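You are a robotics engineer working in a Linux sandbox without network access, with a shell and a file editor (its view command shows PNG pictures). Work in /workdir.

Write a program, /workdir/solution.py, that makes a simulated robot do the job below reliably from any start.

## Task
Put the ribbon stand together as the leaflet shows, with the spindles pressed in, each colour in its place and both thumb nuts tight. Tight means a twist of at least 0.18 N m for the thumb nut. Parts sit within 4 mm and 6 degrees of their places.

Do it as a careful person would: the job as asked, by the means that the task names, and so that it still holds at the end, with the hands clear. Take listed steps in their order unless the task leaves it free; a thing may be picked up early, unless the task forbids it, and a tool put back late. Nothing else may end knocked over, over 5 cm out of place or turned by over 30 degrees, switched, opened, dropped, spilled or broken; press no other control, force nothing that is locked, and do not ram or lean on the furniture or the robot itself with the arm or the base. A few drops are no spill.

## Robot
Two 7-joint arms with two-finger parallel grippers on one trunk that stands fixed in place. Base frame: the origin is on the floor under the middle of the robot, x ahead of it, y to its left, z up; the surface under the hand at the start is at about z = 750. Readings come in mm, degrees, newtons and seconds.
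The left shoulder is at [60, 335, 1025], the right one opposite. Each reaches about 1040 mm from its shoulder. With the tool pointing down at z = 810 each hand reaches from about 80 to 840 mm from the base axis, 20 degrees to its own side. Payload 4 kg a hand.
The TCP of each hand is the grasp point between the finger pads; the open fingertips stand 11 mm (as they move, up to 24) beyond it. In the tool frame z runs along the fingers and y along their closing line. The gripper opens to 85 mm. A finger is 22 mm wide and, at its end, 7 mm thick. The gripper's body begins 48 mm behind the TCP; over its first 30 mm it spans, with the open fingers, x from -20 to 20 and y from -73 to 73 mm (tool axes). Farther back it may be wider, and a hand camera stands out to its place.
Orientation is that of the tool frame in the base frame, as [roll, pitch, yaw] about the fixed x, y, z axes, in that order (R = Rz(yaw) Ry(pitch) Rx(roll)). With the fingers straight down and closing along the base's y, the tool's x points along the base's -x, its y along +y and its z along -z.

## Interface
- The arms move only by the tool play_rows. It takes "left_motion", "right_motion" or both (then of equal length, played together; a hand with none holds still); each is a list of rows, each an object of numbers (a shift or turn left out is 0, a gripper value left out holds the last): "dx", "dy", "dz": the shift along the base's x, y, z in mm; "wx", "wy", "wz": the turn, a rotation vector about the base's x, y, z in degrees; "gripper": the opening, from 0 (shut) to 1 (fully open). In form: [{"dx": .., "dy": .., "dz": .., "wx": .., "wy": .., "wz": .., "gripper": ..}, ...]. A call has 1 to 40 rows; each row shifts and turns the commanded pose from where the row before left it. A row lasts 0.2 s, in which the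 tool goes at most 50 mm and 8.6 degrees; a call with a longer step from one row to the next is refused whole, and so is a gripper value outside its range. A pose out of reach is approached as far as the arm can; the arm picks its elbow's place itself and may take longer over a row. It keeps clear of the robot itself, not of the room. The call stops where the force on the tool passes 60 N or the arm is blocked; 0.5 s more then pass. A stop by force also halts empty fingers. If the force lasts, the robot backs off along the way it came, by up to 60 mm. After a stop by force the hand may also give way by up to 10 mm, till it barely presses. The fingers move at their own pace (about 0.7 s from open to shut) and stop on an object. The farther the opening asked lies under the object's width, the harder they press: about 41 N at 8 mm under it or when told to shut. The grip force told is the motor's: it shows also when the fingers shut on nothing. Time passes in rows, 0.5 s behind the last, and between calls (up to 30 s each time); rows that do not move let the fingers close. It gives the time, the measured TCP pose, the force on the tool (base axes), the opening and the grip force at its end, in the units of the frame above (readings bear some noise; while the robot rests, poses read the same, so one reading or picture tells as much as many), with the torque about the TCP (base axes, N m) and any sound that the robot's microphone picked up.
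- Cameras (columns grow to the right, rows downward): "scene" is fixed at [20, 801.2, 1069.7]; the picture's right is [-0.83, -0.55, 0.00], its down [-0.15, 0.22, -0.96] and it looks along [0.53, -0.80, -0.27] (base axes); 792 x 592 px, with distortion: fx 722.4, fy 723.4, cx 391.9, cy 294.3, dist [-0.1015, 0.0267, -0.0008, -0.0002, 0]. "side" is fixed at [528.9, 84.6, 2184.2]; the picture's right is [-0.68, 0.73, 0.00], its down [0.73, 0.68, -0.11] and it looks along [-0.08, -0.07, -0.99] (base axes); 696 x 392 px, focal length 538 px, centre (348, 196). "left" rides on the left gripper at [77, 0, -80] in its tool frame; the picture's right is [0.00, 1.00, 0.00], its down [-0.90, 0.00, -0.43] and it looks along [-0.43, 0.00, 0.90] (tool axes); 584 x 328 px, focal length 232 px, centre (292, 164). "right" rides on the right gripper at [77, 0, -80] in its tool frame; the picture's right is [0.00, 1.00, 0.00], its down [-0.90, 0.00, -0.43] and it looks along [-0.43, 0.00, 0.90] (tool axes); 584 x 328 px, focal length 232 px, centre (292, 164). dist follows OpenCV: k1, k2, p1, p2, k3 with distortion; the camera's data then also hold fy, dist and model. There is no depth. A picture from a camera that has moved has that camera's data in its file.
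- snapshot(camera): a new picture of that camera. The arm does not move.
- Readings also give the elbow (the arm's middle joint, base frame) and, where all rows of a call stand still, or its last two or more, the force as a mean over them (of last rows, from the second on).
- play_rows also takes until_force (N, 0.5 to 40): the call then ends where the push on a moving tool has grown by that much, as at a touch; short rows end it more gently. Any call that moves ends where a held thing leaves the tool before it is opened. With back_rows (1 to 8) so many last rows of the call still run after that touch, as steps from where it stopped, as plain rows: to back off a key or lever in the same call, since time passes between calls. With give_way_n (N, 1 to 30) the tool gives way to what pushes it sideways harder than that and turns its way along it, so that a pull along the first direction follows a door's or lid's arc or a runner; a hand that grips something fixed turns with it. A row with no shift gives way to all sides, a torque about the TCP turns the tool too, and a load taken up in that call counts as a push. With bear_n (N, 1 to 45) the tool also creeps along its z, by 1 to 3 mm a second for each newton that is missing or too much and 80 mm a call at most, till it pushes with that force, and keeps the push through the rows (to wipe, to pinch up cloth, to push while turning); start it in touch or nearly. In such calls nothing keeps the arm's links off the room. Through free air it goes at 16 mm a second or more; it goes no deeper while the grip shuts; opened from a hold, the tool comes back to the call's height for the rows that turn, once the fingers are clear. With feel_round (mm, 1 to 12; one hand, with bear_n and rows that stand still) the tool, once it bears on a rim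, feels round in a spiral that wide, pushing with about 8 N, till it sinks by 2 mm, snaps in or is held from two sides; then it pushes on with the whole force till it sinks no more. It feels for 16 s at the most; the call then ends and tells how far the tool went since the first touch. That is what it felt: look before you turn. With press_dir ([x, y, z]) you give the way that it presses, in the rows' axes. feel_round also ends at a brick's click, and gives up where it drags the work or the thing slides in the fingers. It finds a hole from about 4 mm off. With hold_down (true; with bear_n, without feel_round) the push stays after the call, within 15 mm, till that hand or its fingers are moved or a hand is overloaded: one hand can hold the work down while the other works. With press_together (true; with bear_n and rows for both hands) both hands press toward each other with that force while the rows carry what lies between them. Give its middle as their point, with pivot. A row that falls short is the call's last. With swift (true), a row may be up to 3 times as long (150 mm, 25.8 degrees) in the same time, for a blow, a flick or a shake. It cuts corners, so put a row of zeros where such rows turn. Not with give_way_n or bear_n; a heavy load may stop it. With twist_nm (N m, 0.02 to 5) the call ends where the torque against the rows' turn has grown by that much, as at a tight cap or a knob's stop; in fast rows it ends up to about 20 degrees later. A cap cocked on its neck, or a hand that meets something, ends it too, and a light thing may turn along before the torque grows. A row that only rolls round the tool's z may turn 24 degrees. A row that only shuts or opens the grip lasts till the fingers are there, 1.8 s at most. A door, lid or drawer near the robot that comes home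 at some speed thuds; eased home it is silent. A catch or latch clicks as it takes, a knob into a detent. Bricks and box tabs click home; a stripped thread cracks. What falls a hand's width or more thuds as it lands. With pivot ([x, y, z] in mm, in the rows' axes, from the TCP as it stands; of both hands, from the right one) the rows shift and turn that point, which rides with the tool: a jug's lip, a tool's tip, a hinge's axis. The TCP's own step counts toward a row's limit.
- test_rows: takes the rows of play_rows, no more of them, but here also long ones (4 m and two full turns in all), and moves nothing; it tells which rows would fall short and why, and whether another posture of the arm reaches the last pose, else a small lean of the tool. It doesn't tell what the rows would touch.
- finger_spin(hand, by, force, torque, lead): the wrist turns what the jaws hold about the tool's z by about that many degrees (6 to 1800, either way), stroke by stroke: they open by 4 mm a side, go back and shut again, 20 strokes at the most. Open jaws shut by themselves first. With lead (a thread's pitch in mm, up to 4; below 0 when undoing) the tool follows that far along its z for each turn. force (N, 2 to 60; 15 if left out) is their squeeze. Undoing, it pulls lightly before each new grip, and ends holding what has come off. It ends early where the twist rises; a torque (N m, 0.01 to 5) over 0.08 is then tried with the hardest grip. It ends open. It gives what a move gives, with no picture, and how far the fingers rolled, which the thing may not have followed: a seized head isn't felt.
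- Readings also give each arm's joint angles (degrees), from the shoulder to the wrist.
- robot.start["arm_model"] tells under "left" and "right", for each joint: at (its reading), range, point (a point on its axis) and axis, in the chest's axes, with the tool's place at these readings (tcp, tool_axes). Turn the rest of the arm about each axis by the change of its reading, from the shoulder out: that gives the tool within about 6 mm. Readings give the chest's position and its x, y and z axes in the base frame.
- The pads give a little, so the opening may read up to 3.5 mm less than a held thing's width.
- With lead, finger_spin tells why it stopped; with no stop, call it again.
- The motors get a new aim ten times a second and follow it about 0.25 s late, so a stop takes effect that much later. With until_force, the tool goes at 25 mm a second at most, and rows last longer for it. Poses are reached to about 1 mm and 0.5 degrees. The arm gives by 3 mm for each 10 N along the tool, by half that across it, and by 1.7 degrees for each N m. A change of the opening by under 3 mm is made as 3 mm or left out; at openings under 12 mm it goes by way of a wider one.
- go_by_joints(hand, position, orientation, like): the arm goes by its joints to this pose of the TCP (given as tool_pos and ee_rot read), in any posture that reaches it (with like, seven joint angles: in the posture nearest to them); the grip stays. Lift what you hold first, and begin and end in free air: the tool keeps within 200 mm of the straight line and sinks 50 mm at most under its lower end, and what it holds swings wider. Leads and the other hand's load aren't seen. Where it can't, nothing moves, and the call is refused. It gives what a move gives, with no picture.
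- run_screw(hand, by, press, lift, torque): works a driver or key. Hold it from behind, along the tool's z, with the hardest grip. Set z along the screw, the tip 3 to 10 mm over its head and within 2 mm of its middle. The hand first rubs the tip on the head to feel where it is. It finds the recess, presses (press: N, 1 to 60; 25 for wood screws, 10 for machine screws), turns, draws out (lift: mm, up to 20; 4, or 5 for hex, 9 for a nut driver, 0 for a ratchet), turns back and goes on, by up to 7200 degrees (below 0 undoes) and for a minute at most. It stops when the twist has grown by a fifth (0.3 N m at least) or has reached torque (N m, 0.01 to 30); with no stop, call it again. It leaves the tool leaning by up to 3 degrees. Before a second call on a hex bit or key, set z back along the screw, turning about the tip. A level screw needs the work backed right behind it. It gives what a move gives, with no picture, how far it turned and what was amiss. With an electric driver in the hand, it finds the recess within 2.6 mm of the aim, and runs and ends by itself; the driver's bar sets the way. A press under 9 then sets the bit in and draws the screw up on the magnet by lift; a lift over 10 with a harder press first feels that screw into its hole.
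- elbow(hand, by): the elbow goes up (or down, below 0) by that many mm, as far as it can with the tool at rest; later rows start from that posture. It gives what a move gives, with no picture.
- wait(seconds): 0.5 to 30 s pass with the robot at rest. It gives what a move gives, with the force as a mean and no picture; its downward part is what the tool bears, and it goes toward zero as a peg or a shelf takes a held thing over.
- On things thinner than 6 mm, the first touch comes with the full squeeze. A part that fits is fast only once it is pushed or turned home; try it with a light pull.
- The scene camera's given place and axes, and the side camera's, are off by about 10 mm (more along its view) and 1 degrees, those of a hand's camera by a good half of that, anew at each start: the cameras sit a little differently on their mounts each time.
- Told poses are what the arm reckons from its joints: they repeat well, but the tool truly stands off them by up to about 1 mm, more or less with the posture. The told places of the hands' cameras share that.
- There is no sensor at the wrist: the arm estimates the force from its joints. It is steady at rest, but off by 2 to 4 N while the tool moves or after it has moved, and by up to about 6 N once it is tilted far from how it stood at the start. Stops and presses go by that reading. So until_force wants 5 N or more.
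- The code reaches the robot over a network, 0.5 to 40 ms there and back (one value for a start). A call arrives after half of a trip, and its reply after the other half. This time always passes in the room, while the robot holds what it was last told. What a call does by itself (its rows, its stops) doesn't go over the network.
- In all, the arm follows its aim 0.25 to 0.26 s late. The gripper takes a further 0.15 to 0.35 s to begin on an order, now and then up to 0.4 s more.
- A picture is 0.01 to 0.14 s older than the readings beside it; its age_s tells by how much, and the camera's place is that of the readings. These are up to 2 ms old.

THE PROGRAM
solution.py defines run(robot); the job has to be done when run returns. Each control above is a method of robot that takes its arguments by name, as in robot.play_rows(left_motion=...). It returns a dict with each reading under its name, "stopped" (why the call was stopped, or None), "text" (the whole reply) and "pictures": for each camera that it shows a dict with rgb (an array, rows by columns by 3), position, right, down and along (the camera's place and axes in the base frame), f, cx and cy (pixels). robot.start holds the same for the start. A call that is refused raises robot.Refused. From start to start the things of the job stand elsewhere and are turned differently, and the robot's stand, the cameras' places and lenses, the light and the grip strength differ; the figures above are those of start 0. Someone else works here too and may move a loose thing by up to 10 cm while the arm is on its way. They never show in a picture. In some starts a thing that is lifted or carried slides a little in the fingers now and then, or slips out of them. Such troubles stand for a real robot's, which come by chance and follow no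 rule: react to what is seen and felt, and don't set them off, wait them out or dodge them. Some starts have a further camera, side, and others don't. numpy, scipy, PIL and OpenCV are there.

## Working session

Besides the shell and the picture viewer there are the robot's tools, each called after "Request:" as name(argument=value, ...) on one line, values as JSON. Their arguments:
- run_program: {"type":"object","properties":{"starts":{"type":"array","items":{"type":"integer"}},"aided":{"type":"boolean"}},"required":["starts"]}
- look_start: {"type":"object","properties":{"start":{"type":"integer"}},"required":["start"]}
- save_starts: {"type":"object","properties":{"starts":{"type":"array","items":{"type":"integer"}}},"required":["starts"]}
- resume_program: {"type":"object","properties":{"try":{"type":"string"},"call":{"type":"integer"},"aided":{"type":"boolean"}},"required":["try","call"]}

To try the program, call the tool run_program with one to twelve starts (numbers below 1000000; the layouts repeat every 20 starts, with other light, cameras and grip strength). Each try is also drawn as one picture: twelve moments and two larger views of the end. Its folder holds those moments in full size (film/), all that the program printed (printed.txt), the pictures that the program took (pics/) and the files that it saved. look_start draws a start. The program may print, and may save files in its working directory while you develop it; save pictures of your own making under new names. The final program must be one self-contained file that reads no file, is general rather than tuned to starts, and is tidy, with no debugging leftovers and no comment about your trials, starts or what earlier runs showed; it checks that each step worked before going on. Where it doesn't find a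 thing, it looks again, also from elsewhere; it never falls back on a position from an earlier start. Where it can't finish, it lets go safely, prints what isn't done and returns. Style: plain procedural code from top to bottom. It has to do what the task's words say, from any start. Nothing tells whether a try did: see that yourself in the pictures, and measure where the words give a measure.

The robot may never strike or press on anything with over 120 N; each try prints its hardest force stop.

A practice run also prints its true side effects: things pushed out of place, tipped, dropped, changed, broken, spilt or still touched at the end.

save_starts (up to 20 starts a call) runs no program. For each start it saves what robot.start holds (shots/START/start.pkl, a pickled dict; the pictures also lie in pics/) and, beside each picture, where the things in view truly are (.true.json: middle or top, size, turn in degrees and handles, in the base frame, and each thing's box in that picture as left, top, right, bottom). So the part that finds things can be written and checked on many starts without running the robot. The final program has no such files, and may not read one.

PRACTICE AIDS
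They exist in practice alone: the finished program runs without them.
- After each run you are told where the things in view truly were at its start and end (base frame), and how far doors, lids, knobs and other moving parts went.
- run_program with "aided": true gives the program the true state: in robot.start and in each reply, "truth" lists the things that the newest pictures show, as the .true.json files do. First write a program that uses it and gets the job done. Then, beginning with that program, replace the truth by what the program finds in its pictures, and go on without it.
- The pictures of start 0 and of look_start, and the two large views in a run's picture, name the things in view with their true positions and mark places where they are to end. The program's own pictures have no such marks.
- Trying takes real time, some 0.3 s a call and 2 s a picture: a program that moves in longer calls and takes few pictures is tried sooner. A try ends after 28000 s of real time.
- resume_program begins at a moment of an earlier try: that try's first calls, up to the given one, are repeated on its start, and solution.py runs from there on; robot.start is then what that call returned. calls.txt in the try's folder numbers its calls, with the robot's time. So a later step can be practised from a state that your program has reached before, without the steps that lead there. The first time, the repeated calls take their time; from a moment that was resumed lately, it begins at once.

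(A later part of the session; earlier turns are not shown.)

```bash
cd /workdir && cat src/b_vision.py
```

```text
# ---------------------------------------------------------------- seeing

def make_view(hand, picture, pose, opening):
    """A picture with its camera's place and a mask of what the gripper leaves free."""
    rgb = picture['rgb']
    if picture.get('dist') is not None:
        lens = np.array([[picture['f'], 0, picture['cx']], [0, picture.get('fy', picture['f']), picture['cy']], [0, 0, 1]])
        rgb = cv2.undistort(rgb, lens, np.array(picture['dist'], float), None, np.array([lens[0], [0, picture['f'], picture['cy']], lens[2]]))
    view = dict(hand=hand, pose=pose, rgb=cv2.GaussianBlur(rgb.astype(np.float32), (0, 0), .6), f=picture['f'],
                centre=np.array([picture['cx'], picture['cy']]) - .5)
    place_camera(view, *state['mount'][hand])
    fingers = [np.array([(x, y, z) for y, z in outline for x in (x0, x1)]) @ tool_axes(pose).T + pose[:3]
               for outline, x0, x1 in gripper_parts(opening)[:7]]
    view['free'] = cv2.erode(left_free(view, fingers), np.ones((3, 7), np.uint8))
    view['free'][:3] = view['free'][-3:] = view['free'][:, :3] = view['free'][:, -3:] = 0
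    return view


def left_free(view, solids):
    """A mask of the picture without these convex solids, each given by points."""
    free = np.ones(view['rgb'].shape[:2], np.float32)
    for points in solids:
        if ((points - view['eye']) @ view['axes'][:, 2]).min() > 1:
            cv2.fillConvexPoly(free, cv2.convexHull(project(view, points).round().astype(np.int32)), 0)
    return free


def place_camera(view, offset, axes):
    tool = tool_axes(view['pose'])
    view['eye'], view['axes'] = view['pose'][:3] + tool @ offset, tool @ axes


def project(view, points):
    q = (points - view['eye']) @ view['axes']
    return q[..., :2] / np.maximum(q[..., 2:], 1) * view['f'] + view['centre']


def unproject(view, pixel, z):
    ray = view['axes'] @ np.r_[(pixel - view['centre']) / view['f'], 1]
    return view['eye'] + ray * (z - view['eye'][2]) / ray[2]


def sample(image, pixels, border=cv2.BORDER_CONSTANT):
    flat = pixels.astype(np.float32).reshape(len(pixels), -1, 2)
    values = cv2.remap(image, flat, None, cv2.INTER_LINEAR, borderMode=border)
    return values.reshape(pixels.shape[:-1] + image.shape[2:])


def contour(thing, eye):
    """Points on a thing's edges and round outlines as seen from the eye, and their tangents."""
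    form, eye = SHAPES[thing['kind']], (eye - thing['at']) @ thing['axes']
    rows = [form['edges']]
    for radius, foot, top in form['rims']:
        rim = ring(0, 0, top, radius, 1.7)
        rim[(rim[:, :2] @ eye[:2] > radius ** 2) == (eye[2] > top), 2] = foot
        rows.append(rim)
    for x, y, foot_radius, top_radius, foot, top in form['flanks']:
        slope, toward = (top_radius - foot_radius) / (top - foot), math.atan2(eye[1] - y, eye[0] - x)
        spread = math.acos(np.clip((foot_radius + slope * (eye[2] - foot)) / (math.hypot(eye[0] - x, eye[1] - y) + 1e-6), -1, 1))
        if .8 < spread < 2.6:
            rises = np.linspace(1.5, top - foot - 1.5, max(5, int((top - foot) / 4)))[:, None]
            for a in (toward - spread, toward + spread):
                outward = np.array([math.cos(a), math.sin(a), 0])
                rows.append(np.hstack([[x, y, foot] + outward * foot_radius + rises * (UP + slope * outward), 0 * rises + UP + slope * outward]))
        elif slope:
            rows.append(ring(x, y, foot, foot_radius))
    rows = np.vstack(rows)
    return rows[:, :3] @ thing['axes'].T + thing['at'], rows[:, 3:] @ thing['axes'].T


def hidden(points, eye, blockers):
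    """Which points lie behind or inside one of the blockers."""
    blocked = np.zeros(len(points), bool)
    for thing in blockers:
        form = SHAPES[thing['kind']]
        start, rays = (eye - thing['at']) @ thing['axes'], (points - eye) @ thing['axes'] + 1e-9
        solids = [(x, y, r, r, foot, top, True) for x, y, r, foot, top in form['rods']] + [box + (False,) for box in form['boxes']]
        for x, y, hx, hy, foot, top, is_round in solids:
            middle, half = np.array([x, y, (foot + top) / 2]) - start, np.array([hx, hy, (top - foot) / 2]) - .4
            near, far = (middle - half * np.sign(rays)) / rays, (middle + half * np.sign(rays)) / rays
            enter, leave = near.max(1), np.minimum(far.min(1), 1)
            if is_round:
                square = (rays[:, :2] ** 2).sum(1)
                closest = rays[:, :2] @ middle[:2] / square
                chord = np.sqrt(np.maximum(0, closest ** 2 - (middle[:2] @ middle[:2] - half[0] ** 2) / square))
                enter, leave = np.maximum(enter, closest - chord), np.minimum(leave, closest + chord)
            blocked |= enter < leave
    return blocked


def visible(points, view, blockers):
    return (sample(view['free'], project(view, points)) > .99) & ~hidden(points, view['eye'], blockers)


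def known_things(group=()):
    return list(group) + [t for t in things.values() if t['state'] != 'lost' and not any(t is g for g in group)]


def edge_profiles(group, views, moves, reach):
    """For each visible contour point: how far the moves shift it across its edge, and the edge strength along there."""
    shifts, strengths = [], []
    offsets = np.arange(-reach - 1, reach + 1.01, .25)
    for view in views:
        points, tangents = map(np.vstack, zip(*(contour(thing, view['eye']) for thing in group)))
        keep = visible(points, view, known_things(group))
        along = project(view, points + tangents) - project(view, points)
        keep &= np.linalg.norm(along, axis=1) > .25 * view['f'] / np.linalg.norm(points - view['eye'], axis=1)
        if not keep.any():
            continue
        points, along = points[keep], along[keep] / np.linalg.norm(along[keep], axis=1, keepdims=True)
        pixels, across = project(view, points), along[:, ::-1] * [1, -1]
        shifts.append(np.stack([((project(view, points + m[:3] + np.cross(m[3:], points - group[0]['at'])) - pixels) * across).sum(1)
                                for m in moves], 1))
        line = pixels[:, None] + across[:, None] * offsets[:, None]
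        colours = sum(sample(view['rgb'], line + along[:, None] * s, cv2.BORDER_REPLICATE) for s in (-1, 0, 1)) / 3
        strength = np.linalg.norm(colours[:, 6:] - colours[:, :-6], axis=2)
        strengths.append(strength * (sample(view['free'], line[:, 3:-3]) > .5))
    if not shifts:
        return np.zeros((0, len(moves))), None, None
    return np.vstack(shifts), np.vstack(strengths), offsets[3:-3]


def displace(group, move):
    turn, pivot = Rotation.from_rotvec(move[3:]).as_matrix(), group[0]['at']
    for thing in group:
        thing['at'], thing['axes'] = pivot + turn @ (thing['at'] - pivot) + move[:3], turn @ thing['axes']


def edge_peaks(strength, offsets):
    """The offset of each profile's nearest clear peak, and its weight."""
    inner = strength[:, 1:-1]
    peaks = inner * ((inner >= strength[:, :-2]) & (inner > strength[:, 2:]))
    i = (np.sqrt(peaks) * np.exp(-(offsets[1:-1] / 1.8) ** 2)).argmax(1)
    before, top, after = (strength[np.arange(len(i)), i + k] for k in range(3))
    fine = np.clip((after - before) / (2 * (2 * top - before - after) + 1e-6), -.5, .5)
    found = peaks[np.arange(len(i)), i]
    return offsets[i + 1] + .25 * fine, found ** 2 / (found ** 2 + 10 ** 2)


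def fit(group, views, moves, span):
    """Moves a rigid group of things by up to span units of each move till its contour lies on the edges in the views.

    Returns the share of the visible contour that has an edge under it, and the number of contour points seen."""
    moves = np.array(moves, float)
    shifts, strength, offsets = edge_profiles(group, views, moves, 3)
    if len(shifts) < 12:
        return 0., 0
    total = np.zeros(len(moves))
    if span:
        reach = min(60, math.ceil(np.abs(shifts).sum(1).max() * span)) + 2
        shifts, strength, offsets = edge_profiles(group, views, moves, reach)
        crest = np.maximum(0, strength - cv2.blur(strength, (25, 1)))
        crest = cv2.GaussianBlur(crest / (crest + 8), (0, 0), sigmaX=2, sigmaY=.01)
        steps = np.linspace(-span, span, 2 * min(10, math.ceil(span * 1.5)) + 1)
        trials = np.array(list(itertools.product(steps, repeat=len(moves))))
        some = np.arange(0, len(shifts), 1 + len(shifts) // 400)
        index = np.clip(((trials @ shifts[some].T - offsets[0]) * 4).round().astype(int), 0, len(offsets) - 1)
        total = trials[(crest[some, index].mean(1) - .01 * np.linalg.norm(trials, axis=1) / span).argmax()]
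        displace(group, total @ moves)
    for _ in range(3):
        shifts, strength, offsets = edge_profiles(group, views, moves, 3)
        if len(shifts) < 12:
            return 0., 0
        found, weight = edge_peaks(strength, offsets)
        step = np.zeros(len(moves))
        for scale in (1.5, 1., .7, .5, .5):
            w = weight / (1 + ((found - shifts @ step) / scale) ** 2)
            step = np.linalg.solve(shifts.T @ (shifts * w[:, None]) + .5 * np.eye(len(moves)), shifts.T @ (w * found) - .1 * total)
        displace(group, step @ moves)
        total = total + step
    return float(np.mean(weight * np.exp(-((found - shifts @ step) / .9) ** 2))), len(found)


SLIDES = [(1, 0, 0, 0, 0, 0), (0, 1, 0, 0, 0, 0), (0, 0, 3, 0, 0, 0)]


def turn_about(thing, axis, point):
    """The move that turns a thing about an axis through a point, so that its ends go about 1 mm."""
    size = max(25, np.linalg.norm(SHAPES[thing['kind']]['edges'][:, :3] @ thing['axes'].T + thing['at'] - point, axis=1).max())
    return np.r_[np.cross(axis, thing['at'] - point), axis] / size


def flat_moves(thing):
    """Sliding on a level surface and, unless the thing stands upright and is round, turning on it."""
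    return SLIDES[:2] + [turn_about(thing, UP, middle_of(thing))] * (is_long(thing) or tilt_of(thing) > 3)


def fit_freely(thing, views, span):
    """Fits a round thing that may lie at any height and tilt, and notes how well it fits."""
    for reach in (span, span / 2) * (span > 0) + (0,):
        tips = [turn_about(thing, axis, middle_of(thing)) for axis in thing['axes'].T[:2]]
        rise = [(0, 0, 1.5, 0, 0, 0)]
        if reach:
            fit([thing], views, rise + tips, reach)
            fit([thing], views, rise + SLIDES[:2], reach)
    thing['quality'], thing['seen'] = fit([thing], views, rise + SLIDES[:2] + tips, 0)


def level_grid(region, z, cell):
    x, y = np.meshgrid(np.arange(region[0], region[1], cell), np.arange(region[2], region[3], cell), indexing='ij')
    return np.stack([x, y, np.full_like(x, z, float)], -1)


def edge_field(view, grid):
    """The edges of a view laid on a level grid, as vectors of twice their direction, and where the view shows the grid."""
    pixels = project(view, grid)
    colours = cv2.GaussianBlur(sample(view['rgb'], pixels, cv2.BORDER_REPLICATE), (0, 0), .5)
    free = cv2.erode(sample(view['free'], pixels), np.ones((3, 3)))
    gx, gy = cv2.Sobel(colours, -1, 0, 1, scale=.25), cv2.Sobel(colours, -1, 1, 0, scale=.25)
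    xx, yy, xy = (gx * gx).sum(2), (gy * gy).sum(2), (gx * gy).sum(2)
    return np.dstack([yy - xx, -2 * xy]) * (free / (xx + yy + 25 ** 2))[..., None], free


def doubled(tangents):
    return np.stack([tangents[..., 0] ** 2 - tangents[..., 1] ** 2, 2 * tangents[..., 0] * tangents[..., 1]], -1)


def upright_rod_scores(views, region, cell, thing):
    """How much each place of the region looks like an upright spindle."""
    total, seen, heights = 0, 0, thing['at'][2] + np.arange(35, 115, 15)
    for view, z in itertools.product(views, heights):
        grid = level_grid(region, z, cell)
        field, free = edge_field(view, grid)
        away = grid[..., :2] - view['eye'][:2]
        distance = np.linalg.norm(away, axis=2, keepdims=True) + 1e-6
        cells, side = (grid[..., 1::-1] - grid[0, 0, 1::-1]) / cell, away / distance * [1, -1] * 6 / cell
        sides = [(sample(field, cells + s * side) * doubled(away / distance)).sum(2) for s in (-1, 1)]
        free = free * (distance[..., 0] > 15)
        total, seen = total + np.minimum(*sides) * free, seen + free
    return total / (seen + .15 * len(views) * len(heights)), 0 * total


def outline_scores(views, region, cell, thing):
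    """How much each place of the region looks like the thing from above, at the best turn, and that turn."""
    turns = range(0, 180, 2) if is_long(thing) else range(0, 360, 15) if tilt_of(thing) else [0]
    points, tangents = contour(thing, thing['at'] + 5000 * UP)
    level_part = np.linalg.norm(tangents[:, :2], axis=1)
    keep = ~hidden(points, thing['at'] + 5000 * UP, [thing]) & (level_part > .5)
    points, tangents = points[keep], tangents[keep] / level_part[keep, None]
    half = int(np.linalg.norm(points[:, :2], axis=1).max() / cell) + 2
    levels = (points[:, 2] / 6).round()
    levels = [levels == level for level in set(levels) if (levels == level).mean() > (.05 if tilt_of(thing) else .15)]
    fields = []
    for level in levels:
        layers, free = zip(*(edge_field(view, level_grid(region, points[level, 2].mean(), cell)) for view in views))
        fields.append(cv2.GaussianBlur(sum(layers) / np.maximum(1, sum(free))[..., None], (0, 0), .5))
    scores = np.zeros((len(turns),) + fields[0].shape[:2], np.float32)
    for (i, turn), (level, field) in itertools.product(enumerate(turns), list(zip(levels, fields))):
        kernel = np.zeros((2 * half + 1, 2 * half + 1, 2), np.float32)
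        cells = ((points[level] @ about_z(turn).T)[:, :2] / cell).round().astype(int) + half
        np.add.at(kernel, tuple(cells.T), doubled(tangents[level] @ about_z(turn).T))
        scores[i] += sum(cv2.filter2D(field[..., k], -1, kernel[..., k], borderType=cv2.BORDER_CONSTANT) for k in (0, 1))
    return scores.max(0) / sum(level.sum() for level in levels), np.array(turns)[scores.argmax(0)]


def candidates(kind, views, region, count, heights, tilts=(0,)):
    """The places in the region where a thing of this kind fits the views best, at one of the heights and tilts.

    The height is that of an upright thing's foot, or of a tilted thing's middle."""
    cell, models, scores, turns = 2.5 if SHAPES[kind]['boxes'] else 1.5, [], [], []
    for z, tilt in itertools.product(heights, tilts):
        model = dict(kind=kind, at=z * UP - tipped(tilt)[:, 2] * height_of(kind) / 2 * (tilt > 0), axes=tipped(tilt), state='loose')
        score, turn = (upright_rod_scores if kind == 'spindle' else outline_scores)(views, region, cell, model)
        grid = level_grid(region, z + (12 if tilt else 2), cell).reshape(-1, 3)
        taken = hidden(grid, grid.mean(0) + 50000 * UP, known_things()).reshape(score.shape)
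        score[cv2.dilate(taken.astype(np.uint8), np.ones((7, 7))) > 0] = -1
        models, scores, turns = models + [model], scores + [score], turns + [turn]
    best, found = np.max(scores, 0), []
    while len(found) < count and best.max() > .08:
        i, j = np.unravel_index(best.argmax(), best.shape)
        k = np.argmax([score[i, j] for score in scores])
        trials = []
        for flip in (0, 180) if kind == 'stand' else (0,):
            turn = about_z(turns[k][i, j] + flip)
            thing = dict(models[k], at=turn @ models[k]['at'] + [region[0] + i * cell, region[2] + j * cell, 0], axes=turn @ models[k]['axes'])
            if tilt_of(thing):
                fit_freely(thing, views, 4)
            else:
                thing['quality'], thing['seen'] = fit([thing], views, flat_moves(thing), 10 if kind in ('guide', 'spindle') else 4)
            trials.append(dict(thing, score=best[i, j]))
        found += trials
        cv2.circle(best, (int(j), int(i)), int(18 / cell), -1, -1)
    return found


def tones(view):
    """A view as lightness, yellowness and a mask of what neither the gripper nor a known thing on the table covers."""
    solids = []
    for thing in known_things():
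        form = SHAPES[thing['kind']]
        parts = [[ring(x, y, z, radius) for z in ends] for x, y, radius, *ends in form['rods']]
        parts += [[rectangle(x, y, z, hx, hy) for z in ends] for x, y, hx, hy, *ends in form['boxes'][thing['kind'] == 'stand':]]
        solids += [np.vstack(part)[:, :3] @ thing['axes'].T + thing['at'] for part in parts]
    rgb = view['rgb'] + 12
    light = rgb.mean(2)
    return np.dstack([2 * np.log(light), 2.5 * (rgb[..., :2].mean(2) - rgb[..., 2]) / light, view['free'] * left_free(view, solids)])


def rod_contrast(views, rods, spacing):
    """How much each rod (its middle, and its heading and slope in degrees) stands out as a grey band of a spindle's size."""
    turn, slope = np.radians(rods[:, 3:].T)
    axis = np.c_[np.cos(turn) * np.cos(slope), np.sin(turn) * np.cos(slope), np.sin(slope)]
    stations, total, seen = np.arange(spacing / 2 - 72, 72, spacing), 0, 0
    for view in views:
        across = np.cross(axis, rods[:, :3] - view['eye'])
        across = project(view, rods[:, :3] + across / np.linalg.norm(across, axis=1, keepdims=True)) - project(view, rods[:, :3])
        line = project(view, rods[:, None, :3] + stations[:, None] * axis[:, None])
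        light, yellow, free = sample(view['tones'], line[:, :, None] + np.c_[[-10, -3.5, 0, 3.5, 10]] * across[:, None, None]).T
        sides = [np.minimum(1, np.abs(light[1:4] - light[k]) * np.clip(1.6 - yellow[k], .3, 1) + np.maximum(0, yellow[k] - yellow[1:4]))
                 for k in (0, 4)]
        grey, alike = np.clip(2 - 1.6 * np.abs(yellow[1:4].mean(0)), 0, 1), np.clip(1.2 - .7 * np.abs(yellow[0] - yellow[4]), .4, 1)
        shown = free.min(0) > .9
        total, seen = total + np.mean(sides, 1).min(0) * grey * alike * shown, seen + shown
    return np.where(np.abs(stations) < 60, 1, -1) @ (total / np.maximum(seen, 2.5)) * spacing / 120


def lying_spindles(views, region):
    """The places in the region where a lying spindle fits the views best."""
    views, dice, found = [dict(view, tones=tones(view)) for view in views], np.random.default_rng(0), []
    rods = dice.uniform([region[0], region[2], TABLE + 7, 0, -8], [region[1], region[3], TABLE + 35, 180, 8], (200000, 5))
    scores = np.concatenate([rod_contrast(views, some, 12) for some in np.split(rods, 20)])
    for _ in range(14):
        rod = rods[scores.argmax()]
        scores[(np.linalg.norm((rods - rod)[:, :2], axis=1) < 35) & (np.abs(wrapped(2 * (rods - rod)[:, 3])) < 40)] = -1
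        spread = dice.normal(size=(500, 5)) * [14, 3, 8, 4, 9]
        trials = rod + np.c_[spread[:, :3] @ about_z(rod[3]).T, spread[:, 3:]]
        for _ in range(6):
            best = trials[np.argsort(-rod_contrast(views, trials, 4))[:40]]
            trials = dice.multivariate_normal(best.mean(0), 1.6 * np.cov(best.T), 250)
        rod = best.mean(0)
        for flip in (0, 180):
            axes = about_z(rod[3]) @ tipped(90 - rod[4] + flip)
            found.append(dict(kind='spindle', at=rod[:3] - axes[:, 2] * height_of('spindle') / 2, axes=axes, state='loose'))
            fit(found[-1:], views, [np.r_[axes[:, 2], 0, 0, 0]], 10)
            fit_freely(found[-1], views, 0)
    return found


def colours_at(thing, local_points, views):
    """The colours that the views show at these points of a thing, view by view."""
    points = np.array(local_points, float)[:, :3] @ thing['axes'].T + thing['at']
    shown = [(view, visible(points, view, known_things([thing]))) for view in views]
    return [sample(view['rgb'], project(view, points[keep])) for view, keep in shown if keep.mean() > .3]
```

```bash
cd /workdir && cat src/c_find.py src/d_move.py
```

```text
# ---------------------------------------------------------------- finding things

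# The ranges of hue, saturation and brightness of each spool's label, taken relative to the flange beside it.
LABELS = dict(
    white=((195, 255), (.015, .16), (1, 1.25)), black=((-60, 300), (0, .22), (.1, .48)), pink=((-48, -10), (.14, .5), (.7, 1.1)),
    red=((-9, 8), (.45, .85), (.55, 1.05)), brown=((10, 34), (.25, .65), (.3, .8)), orange=((14, 44), (.35, .9), (.8, 1.1)),
    yellow=((44, 68), (.2, .85), (.85, 1.1)), green=((110, 155), (.28, .7), (.4, .9)), blue=((208, 238), (.38, .85), (.6, 1.05)),
    purple=((252, 288), (.3, .7), (.4, .95)))
LEAST_QUALITY = dict(stand=.4, bar=.45, guide=.5, spindle=.45, nut=.42, white=.35)


def spool_colour(thing, views):
    """The colour of the spool whose top lies where this thing's top does, or None if there is none."""
    circles = [np.r_[0, 0, SPOOL_HEIGHTS[thing['kind']]] + radius * ring(0, 0, 0, 1, .2)[:, :3] for radius in (24.8, 18.5, 3)]
    circles = [thing['at'] + circle @ thing['axes'].T for circle in circles]
    ratios = []
    for view in views:
        flange, label, hole = (sample(view['rgb'], project(view, circle)) for circle in circles)
        shown = [visible(circle, view, known_things([thing])) for circle in circles]
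        both = shown[0] & shown[1]
        if both.mean() > .3:
            cream = np.median(flange[both], 0)
            has_hole = shown[2].mean() < .3 or thing['state'] == 'placed' or np.percentile(hole[shown[2]], 30) < .6 * cream.mean()
            if has_hole and cream.min() > max(60, .68 * cream.max()):
                ratios.append(np.median(label[both] / (flange[both] + 1), 0))
    if not ratios:
        return None
    hue, saturation, brightness = colorsys.rgb_to_hsv(*np.median(ratios, 0))
    tint = ((hue * 360 + 60) % 360 - 60, saturation, brightness)
    return next((colour for colour, ranges in LABELS.items() if all(a <= x <= b for x, (a, b) in zip(tint, ranges))), None)


def looks_right(thing, views, expected=False):
    """Whether a fitted thing has edges and colours enough to be the real one. Where it is expected, less will do."""
    kind = thing['kind']
    if thing['quality'] < LEAST_QUALITY.get(kind, .45) or thing['seen'] < 20:
        return False
    if kind in LABELS:
        colour = spool_colour(thing, views)
        return colour == kind or (expected and colour is None and thing['quality'] > .6)
    probes = dict(stand=rectangle(0, 0, BASE_TOP, 48, 138), bar=rectangle(0, 0, 12, 10, 138), guide=rectangle(0, 0, 40, 1, 65),
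                  nut=ring(0, 0, 14.3, 10), spindle=ring(0, 0, 119, 1))[kind]
    shown = colours_at(thing, probes, views)
    tints = [np.median(colours, 0) + 1 for colours in shown]
    if kind in ('stand', 'bar'):
        return any(r > g > b and b < .8 * r for r, g, b in tints)
    if kind == 'nut':
        return any(b < .88 * min(r, g) and r > .95 * g for r, g, b in tints)
    return all(tint.min() > .6 * tint.max() for tint in tints) or kind == 'spindle'


def floor_under(thing, views):
    """The height of what a loose round thing stands on: the green table or a grey tray."""
    form = SHAPES[thing['kind']]
    shown = colours_at(thing, ring(0, 0, 0, max(rod[2] for rod in form['rods']) + 4), views)
    green = np.mean([np.mean(c[:, 2] < .75 * c[:, 1]) for c in shown]) if shown else 0
    return TABLE if green > .6 else TRAY


def settle(thing, views, kind, floor):
    """Refits a found thing as this kind on this floor, with its top on the same line of sight."""
    top = thing['at'] + UP * SHAPES[thing['kind']]['edges'][:, 2].max()
    height = SHAPES[kind]['edges'][:, 2].max()
    places = [unproject(view, project(view, top), floor + height) for view in views if visible(top[None], view, [])[0]]
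    thing.update(kind=kind, at=np.r_[np.mean(places or [top], 0)[:2], floor])
    thing['quality'], thing['seen'] = fit([thing], views, flat_moves(thing), 3)


def find_spools(views, region, found):
    """Adds the upright spools in the region to those found so far, keeping the best seen one of each colour."""
    for thing in candidates('red', views, region, 9, [TRAY + 3]) + candidates('white', views, region, 9, [TRAY]):
        colour = spool_colour(thing, views) if thing['quality'] > .25 else None
        if colour and (colour == 'white') == (thing['kind'] == 'white'):
            settle(thing, views, colour, TRAY)
            if floor_under(thing, views) == TABLE:
                settle(thing, views, colour, TABLE)
            if looks_right(thing, views) and thing['quality'] * thing['seen'] > found.get(colour, {}).get('weight', 0):
                found[colour] = dict(thing, weight=thing['quality'] * thing['seen'])
    return found


def find(kind, views, region):
    """The things of a kind in the region that aren't known yet, the likeliest first."""
    found = []
    for thing in candidates(kind, views, region, 2 if kind == 'stand' else 8, [TABLE if kind in ('stand', 'bar') else TRAY]):
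        if kind == 'nut' and thing['quality'] > .25 and floor_under(thing, views) == TABLE:
            settle(thing, views, kind, TABLE)
        if looks_right(thing, views):
            found.append(thing)
    return sorted(found, key=lambda thing: -thing['quality'])


def around(point, reach):
    return (max(WORKSPACE[0], point[0] - reach), min(WORKSPACE[1], point[0] + reach),
            max(WORKSPACE[2], point[1] - reach), min(WORKSPACE[3], point[1] + reach))


def note(thing, found):
    thing.update(at=found['at'], axes=found['axes'], quality=found['quality'], state='loose')


def spot(thing, views, region):
    """Finds a loose thing in the views: where it was last seen, or else in the region. Returns whether it did."""
    thing['state'] = 'lost'
    if 'at' in thing:
        trial = dict(thing)
        trial['quality'], trial['seen'] = fit([trial], views, flat_moves(trial), 4)
        if looks_right(trial, views, expected=True):
            note(thing, trial)
            return True
    if thing['kind'] in SPOOL_HEIGHTS:
        for colour, found in find_spools(views, region, {}).items():
            if things[colour]['state'] in ('loose', 'lost'):
                note(things[colour], found)
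    else:
        for found in find(thing['kind'], views, region)[:1]:
            note(thing, found)
    return thing['state'] == 'loose'


def spot_stand(views):
    """Finds the stand, with all that is on it, in the views. Returns whether it did."""
    stand = things['stand']
    group = [stand] + [thing for thing in things.values() if thing['state'] == 'placed']
    before, slides = dict(stand), SLIDES[:2] + [(0, 0, .5, 0, 0, 0)]

    def set_stand(place):
        stand.update(at=np.r_[place['at'][:2], TABLE], axes=place['axes'])
        for thing in group[1:]:
            thing.update(seated(thing))

    def fit_stand(place, span, least_seen):
        set_stand(place)
        quality, seen = fit(group, views, slides + flat_moves(stand)[2:], span)
        return quality * (seen > least_seen), seen, dict(stand)

    quality, seen, best = fit_stand(before, 4, 40)
    turn = wrapped(heading(best['axes'][:, 0]) - heading(before['axes'][:, 0]))
    if quality < .42:
        for thing in group:
            thing['state'] = 'lost'
        places = candidates('stand', views, around(before['at'], 280), 3, [TABLE])
        for thing in group:
            thing['state'] = 'loose' if thing is stand else 'placed'
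        quality, seen, best = max((fit_stand(place, 3, 100) for place in places), key=lambda entry: entry[0], default=(0, 0, None))
    elif abs(turn) < 2.5:  # The less a picture shows of the stand, the less it tells about a small turn.
        set_stand(dict(best, axes=about_z(-turn / (1 + (seen / 400) ** 2)) @ best['axes']))
        fit(group, views, slides, 1)
        best = dict(stand)
    set_stand(before if quality < .42 else best)
    return quality >= .42


def spot_in_hand(thing, view):
    """Measures how a held thing sits between the fingers. Its height and tilt are only changed if it clearly slid."""
    tool = tool_axes(view['pose'])
    arm = thing['at'] - view['pose'][:3] - tool[:, 2] * 12
    size = max(60, np.linalg.norm(SHAPES[thing['kind']]['edges'][:, :3], axis=1).max())
    level = [np.r_[np.cross(tool[:, 1], UP), 0, 0, 0]]
    sliding = [np.r_[np.cross(tool[:, 1], arm), tool[:, 1]] / size, np.r_[UP, 0, 0, 0]]
    sideways = [np.r_[tool[:, 1], 0, 0, 0], np.r_[np.cross(UP, arm), UP] / size / 2][:1 + bool(SHAPES[thing['kind']]['boxes'])]
    kept, slid = dict(thing), dict(thing)
    for trial, moves, span in ((kept, level, 4), (slid, level + sliding, 8)):
        fit([trial], [view], moves, span)
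        trial['quality'], trial['seen'] = fit([trial], [view], moves + sideways, 1)
    tilt = math.degrees(Rotation.from_matrix(slid['axes'].T @ kept['axes']).magnitude())
    changed = abs(slid['at'][2] - kept['at'][2]) > 2.5 or tilt > 2.5
    gain = (slid['quality'] * slid['seen'] - kept['quality'] * kept['seen']) / max(1, slid['seen'], kept['seen'])
    best = slid if changed and gain > (.03 if thing['blocked'] else .15) else kept
    if best['quality'] > .35:
        thing.update(at=best['at'], axes=best['axes'], grip=((best['at'] - view['pose'][:3]) @ tool, tool.T @ best['axes']))
    return best['quality'] > .35


def calibrate(hand, views):
    """Corrects the camera's mount till the spools stand at the same places in all views. Returns the misfit left."""
    offset, axes = state['mount'][hand]
    sightings = []
    for view in views:
        for thing in candidates('red', [view], WORKSPACE, 7, [TRAY + 3]):
            quality, seen = fit([thing], [view], SLIDES, 1)
            quality, seen = fit([thing], [view], SLIDES, 0)
            colour = spool_colour(thing, [view]) if quality > .55 and seen > 90 else None
            top = (thing['at'] + UP * SPOOL_HEIGHTS['red'] - view['eye']) @ view['axes']
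            if colour not in (None, 'white') and np.linalg.norm(top) < 420:
                sightings.append((view, colour, top, TRAY + SPOOL_HEIGHTS[colour]))
    colours = np.array([s[1] for s in sightings])
    if len(sightings) < len(set(colours)) + 5:
        return math.inf

    def misfit(x):
        state['mount'][hand] = offset + x[:3], axes @ Rotation.from_rotvec(x[3:], degrees=True).as_matrix()
        for view in views:
            place_camera(view, *state['mount'][hand])
        tops = [view['eye'] + view['axes'] @ top for view, _, top, _ in sightings]
        places = np.array([unproject(view, project(view, top), z)[:2] for (view, _, _, z), top in zip(sightings, tops)])
        places -= [places[colours == colour].mean(0) for colour in colours]
        heights = np.array([top[2] - s[3] for s, top in zip(sightings, tops)])
        return np.r_[places.ravel(), heights / 10, x[:3] / 20, x[3:] / 2]

    correction = least_squares(misfit, np.zeros(6), loss='soft_l1', f_scale=.4).x
    return float(np.median(np.abs(misfit(correction)[:2 * len(sightings)])))


# ---------------------------------------------------------------- moving

SHOULDERS = dict(left=np.array([60., 335., 1025.]), right=np.array([60., -335., 1025.]))
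CLEAR = TABLE + STUD_TOP + 12


def pose_of(position, axes, near_yaw):
    yaw, pitch, roll = Rotation.from_matrix(axes @ np.diag([1., -1., -1.])).as_euler('ZYX', degrees=True)
    return np.r_[position, near_yaw + wrapped(yaw - near_yaw), -pitch, roll]


def measured(hand):
    axes = Rotation.from_euler('xyz', state['reading'][hand + '_ee_rot'], degrees=True).as_matrix()
    return pose_of(state['reading'][hand + '_tool_pos'], axes, state['aim'][hand][3])


def opening(hand):
    return state['reading'][hand + '_opening']


def azimuth(hand, point):
    return heading(point[:3] - SHOULDERS[hand])


def wrist(hand, pose):
    """Where the wrist is, from the shoulder."""
    return pose[:3] - 309.5 * tool_axes(pose)[:, 2] - SHOULDERS[hand]


def reaches(hand, pose):
    return 270 < np.linalg.norm(wrist(hand, pose)) < 720 and abs(pose[3] - azimuth(hand, pose)) < 125


def within_reach(hand, pose):
    """The pose, shifted level toward or away from the shoulder as far as the arm needs."""
    x, y, z = wrist(hand, pose)
    distance = np.clip(math.hypot(x, y), 310, math.sqrt(705 ** 2 - z ** 2))
    return pose + np.array([x, y, 0, 0, 0, 0]) * (distance / math.hypot(x, y) - 1)


def raised(pose, by):
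    return pose + [0, 0, by, 0, 0, 0]


def at_least(pose, z):
    return raised(pose, max(0, z - pose[2]))


def holds(hand, thing):
    return -5 < opening(hand) - GRIPS[thing['kind']][0] < 3


def play(hand, rows, **options):
    """Plays rows with one hand and keeps track of what it holds and hears. Returns why it was stopped, if it was."""
    for i in range(0, len(rows), 40):
        state['reading'] = state['robot'].play_rows(**{hand + '_motion': rows[i:i + 40]}, **options)
        state['snaps'] += 'snap' in str(state['reading'].get('heard'))
        if state['reading']['stopped']:
            break
    for thing in things.values():
        if thing['state'] == 'held' and thing['hand'] == hand:
            pose, (offset, axes) = measured(hand), thing['grip']
            thing['at'], thing['axes'] = pose[:3] + tool_axes(pose) @ offset, tool_axes(pose) @ axes
            thing['state'] = 'held' if holds(hand, thing) else 'lost'
    return state['reading']['stopped']


def move(hand, poses, step=40, width=None, rest=1, trim=.4, **options):
    """Moves along straight lines through the poses, resting at each. Returns whether the hand got there.

    The next move makes up for the share trim of what the hand ends off its aim."""
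    rows, last = [], state['aim'][hand]
    for pose in poses:
        count = math.ceil(max(np.linalg.norm((pose - last)[:3]) / step, np.linalg.norm((pose - last)[3:]) / 8))
        path = np.linspace(last, pose, count + 1)
        for a, b in zip(path, path[1:]):
            turn = Rotation.from_matrix(tool_axes(b) @ tool_axes(a).T).as_rotvec(degrees=True)
            rows.append(dict(zip(('dx', 'dy', 'dz', 'wx', 'wy', 'wz'), np.r_[(b - a)[:3], turn].tolist())))
        rows, last = rows + [{} for _ in range(rest if count else 0)], pose
    rows = rows or [{}]
    if width is not None:
        rows[0]['gripper'] = min(1, width / 85)
    stopped = play(hand, rows, **options)
    state['aim'][hand] = last
    error = measured(hand) - last
    arrived = not stopped and np.abs(error).max() < 3.5
    state['aim'][hand] = last + error * (trim if arrived else 1)
    return arrived


def set_fingers(hand, width):
    play(hand, [{'gripper': min(1, width / 85)}])


def bear(hand, force, turns=(0,) * 10, **options):
    """Presses straight down with a force, and meanwhile makes these small turns about the vertical."""
    play(hand, [{'wz': turn} for turn in turns], bear_n=force, press_dir=[0, 0, -1], **options)
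    state['aim'][hand] = measured(hand)


def plain_posture(hand, pose):
    """Goes by the joints to a high pose, so that the elbow ends up on top and no joint is near its end."""
    orientation = Rotation.from_matrix(tool_axes(pose)).as_euler('xyz', degrees=True)
    try:
        state['reading'] = state['robot'].go_by_joints(hand=hand, position=pose[:3].tolist(), orientation=orientation.tolist(),
                                                       like=[0, 25, 0, 75, 0, 70, 0])
    except state['robot'].Refused:
        move(hand, [pose])
        return
    state['aim'][hand] = pose
    state['aim'][hand] = measured(hand)


def travel(hand, goal, width=None):
    """Goes to a pose at a height at which the hand and its load clear everything, after the other hand has made room.

    Returns whether the hand got there."""
    if state['working'] not in (None, hand):
        park(state['working'])
    state['working'] = hand
    loads = [min(t['at'][2], contour(t, t['at'] + UP)[0][:, 2].min()) for t in things.values() if t['state'] == 'held']
    height = CLEAR + max([28] + [state['aim'][hand][2] - z for z in loads])
    for attempt in range(3):
        if attempt == 2:
            move(hand, [at_least(state['aim'][hand], height + 70)])
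            plain_posture(hand, np.r_[SHOULDERS[hand][:2] + [450, 0], height + 70, 0, 0, 0])
        if state['aim'][hand][2] < height - 3 and np.abs(state['aim'][hand] - goal).max() > 8:
            move(hand, [at_least(state['aim'][hand], height)], step=25)
        start, end = state['aim'][hand], at_least(goal, state['aim'][hand][2] if attempt == 1 else height)
        middle = within_reach(hand, (start + end) / 2)
        detour = [middle] if np.linalg.norm(middle - (start + end) / 2) > 25 else []
        if move(hand, detour + [end, goal], width=width, rest=2):
            return True
    return False


def park(hand):
    """Draws a hand back to its own side."""
    side = 1 if hand == 'left' else -1
    travel(hand, np.array([400, side * 430, CLEAR + 45, side * 45, 0, 0.]))
    state['working'] = None


def look(hand):
    picture = state['robot'].snapshot(camera=hand)['pictures'][hand]
    return make_view(hand, picture, measured(hand), opening(hand))


def viewpoint(hand, point, height, yaw, lean):
    """The pose at this height from which the camera sees the point just ahead of the fingers."""
    pose = np.array([0, 0, height, yaw, lean, 0.])
    offset, axes = state['mount'][hand]
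    eye, ray = tool_axes(pose) @ offset, tool_axes(pose) @ axes @ [0, -.14, 1]
    pose[:2] = (point - eye - ray * (point[2] - height - eye[2]) / ray[2])[:2]
    return within_reach(hand, pose)


def look_round(hand, point, angles, height=940):
    """Pictures of a point from several sides, given as pairs of yaw and lean."""
    views = []
    for yaw, lean in angles:
        travel(hand, viewpoint(hand, point, height, yaw, lean), width=85)
        views.append(look(hand))
    return views
```

```bash
cd /workdir && cat src/e_plan.py
```

```text
# ---------------------------------------------------------------- choosing a grip

# Each kind's width, the height at which it is gripped, how far that lies from the fingertips and how far off its middle.
GRIPS = dict(spindle=(12, 79, 12, (0,)), guide=(8, 34, 5, (-41, 41)), bar=(28, 9, 5, (0, -55, 55)), nut=(26, 11.3, 6, (0,)),
             **{colour: (56, height - 5, 8, (0,)) for colour, height in SPOOL_HEIGHTS.items()})
# The height on the stand at which each kind's foot first meets what it goes on or into.
ENTRIES = dict(spindle=BASE_TOP, guide=34, bar=STUD_TOP, nut=STUD_TOP, **dict.fromkeys(SPOOL_HEIGHTS, SPINDLE_FOOT + 119))
WIDE_ROOM, NARROW_ROOM = 16, 8


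def gripper_points(widths):
    """Points all over the gripper at these openings, in the tool's axes."""
    points = []
    for outline, x0, x1 in gripper_parts(widths[0])[:6] + gripper_parts(widths[1]):
        corners = np.maximum(np.array([(0, y, z) for y, z in outline], float), [0, -200, -130])
        rim = np.vstack([corners, polyline(corners, 7)[:, :3]])
        points += [rim + [x, 0, 0] for x in np.linspace(x0, x1, 2 + (x1 - x0) // 8)]
        points += [rim * scale + corners.mean(0) * (1 - scale) + [x, 0, 0] for x in (x0, x1) for scale in (.7, .4, .1)]
    return np.vstack(points)


def lifts_needed(points, obstacles, margins):
    """How far the points would have to rise to stand above the obstacles, made wider by each of the margins."""
    lifts = np.full(len(margins), -100.)
    for thing in obstacles:
        form, (x, y, z) = SHAPES[thing['kind']], ((points - thing['at']) @ thing['axes']).T
        solids = [(np.hypot(x - cx, y - cy) - radius, top) for cx, cy, radius, _, top in form['rods']]
        solids += [(np.maximum(np.abs(x - cx) - hx, np.abs(y - cy) - hy), top) for cx, cy, hx, hy, _, top in form['boxes']]
        for distance, top in solids:
            lifts = np.maximum(lifts, [top + 2 - z[distance < margin].min(initial=1000) for margin in margins])
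    return lifts


def grip_pose(thing, offset, yaw, lean):
    """The pose in which the hand grips the thing, with the fingertips clear of what the thing stands on."""
    width, height, inset, _ = GRIPS[thing['kind']]
    height = max(height, 2.5 + inset * math.cos(math.radians(lean)) + 11 * math.sin(math.radians(lean)))
    if thing['kind'] == 'guide':  # The finger links, 47 mm up, have to pass between two spools.
        offset += 47 * math.tan(math.radians(lean))
    offset *= np.sign(about_z(yaw)[:, 0] @ thing['axes'][:, 1])
    pose = np.array([0, 0, 0, yaw, lean, 0.])
    pose[:3] = thing['at'] + thing['axes'] @ [0, offset, height] - tool_axes(pose)[:, 2] * (fingertip(width) - inset)
    return pose


def square_yaw(thing, yaw):
    """The yaw nearest to this one at which the fingers close squarely on the thing."""
    if len(flat_moves(thing)) == 2:
        return yaw
    return yaw + wrapped(2 * (heading(thing['axes'][:, 1]) - yaw)) / 2


def grip_options(hand, thing, offset, lean, room, drop):
    """The reachable poses, each with its cost, in which the hand can hold the thing, at most drop above where it is."""
    width = GRIPS[thing['kind']][0]
    points = gripper_points((width, width + room))
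    near = [t for t in known_things() if t['name'] != thing['name']
            and np.linalg.norm((t['at'] - thing['at'])[:2]) < (330 if SHAPES[t['kind']]['boxes'] else 170)]
    ahead = azimuth(hand, thing['at'])
    options = []
    for yaw in sorted({round(square_yaw(thing, ahead + turn), 3) for turn in range(-120, 121, 8)}):
        pose = grip_pose(thing, offset, yaw, lean)
        high = raised(pose, CLEAR - thing['at'][2])
        if reaches(hand, pose) and reaches(hand, high):
            lifts = np.maximum(0, lifts_needed(points @ tool_axes(pose).T + pose[:3], near, (1.2, 4.5, 9)))
            if lifts[0] <= drop:
                strain = max(0, np.linalg.norm(wrist(hand, high)) - 690) / 15 + ((yaw - ahead) / 100) ** 2
                crowding = min(3, lifts[1] - lifts[0]) + min(3, lifts[2] - lifts[1]) / 2
                failures = sum(h == hand and abs(p - pose)[:3].max() < 50 and abs(p - pose)[3:].max() < 20 for h, p in thing['failures'])
                options.append((strain + crowding + lifts[0] / 10 + 3 * failures, pose, max(lifts[0], min(drop, lifts[1]))))
    return options


def seated(thing):
    """The thing as it will sit on the stand."""
    stand = things['stand']
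    return dict(thing, at=stand['at'] + stand['axes'] @ thing['seat'], axes=stand['axes'])


def leave_options(hand, thing, offset, lean):
    """The poses in which the hand can let go of the thing on its seat, or as little above it as the fingers need."""
    drop = min(55, max(0, ENTRIES[thing['kind']] - thing['seat'][2] - 8)) if thing['kind'] != 'spindle' else 0
    return grip_options(hand, seated(thing), offset, lean, NARROW_ROOM, drop)


def choose_grip(thing):
    """The hand and the poses that best take the thing from where it is to its seat, or None if there are none."""
    plans = []
    for lean, room, offset, hand in itertools.product((0, 8, 15, 24, 34), (WIDE_ROOM, NARROW_ROOM), GRIPS[thing['kind']][3], HANDS):
        extra = lean / 6 + abs(offset) / 50 + 3 * (room == NARROW_ROOM)
        if plans and extra > min(plan['cost'] for plan in plans):
            continue
        takes = grip_options(hand, thing, offset, lean, room, 0)
        leaves = leave_options(hand, thing, offset, lean) if takes else []
        plans += [dict(hand=hand, offset=offset, lean=lean, room=room, take=take, leave=leave, drop=lift,
                       cost=take_cost + leave_cost + extra + abs(take[3] - leave[3]) / 150)
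                  for (take_cost, take, _), (leave_cost, leave, lift) in itertools.product(takes, leaves)]
    return min(plans, key=lambda plan: plan['cost'], default=None)


def choose_strokes(nut):
    """The hand, the lean and the range of yaws that best turn a nut: upright if an arm reaches it so."""
    for lean in (0, 20, 28, 34):
        ranges = []
        for hand in HANDS:
            yaws = azimuth(hand, nut['at']) + np.arange(-75, 76, 5)
            yaws = [yaw for yaw in yaws if reaches(hand, raised(grip_pose(nut, 0, yaw, lean), 10))]
            if len(yaws) > (20 if lean < 34 else 4):
                ranges.append((np.linalg.norm(wrist(hand, grip_pose(nut, 0, np.mean(yaws), lean))), hand, max(yaws), min(yaws)))
        if ranges:
            return lean, *min(ranges)[1:]
    return None
```

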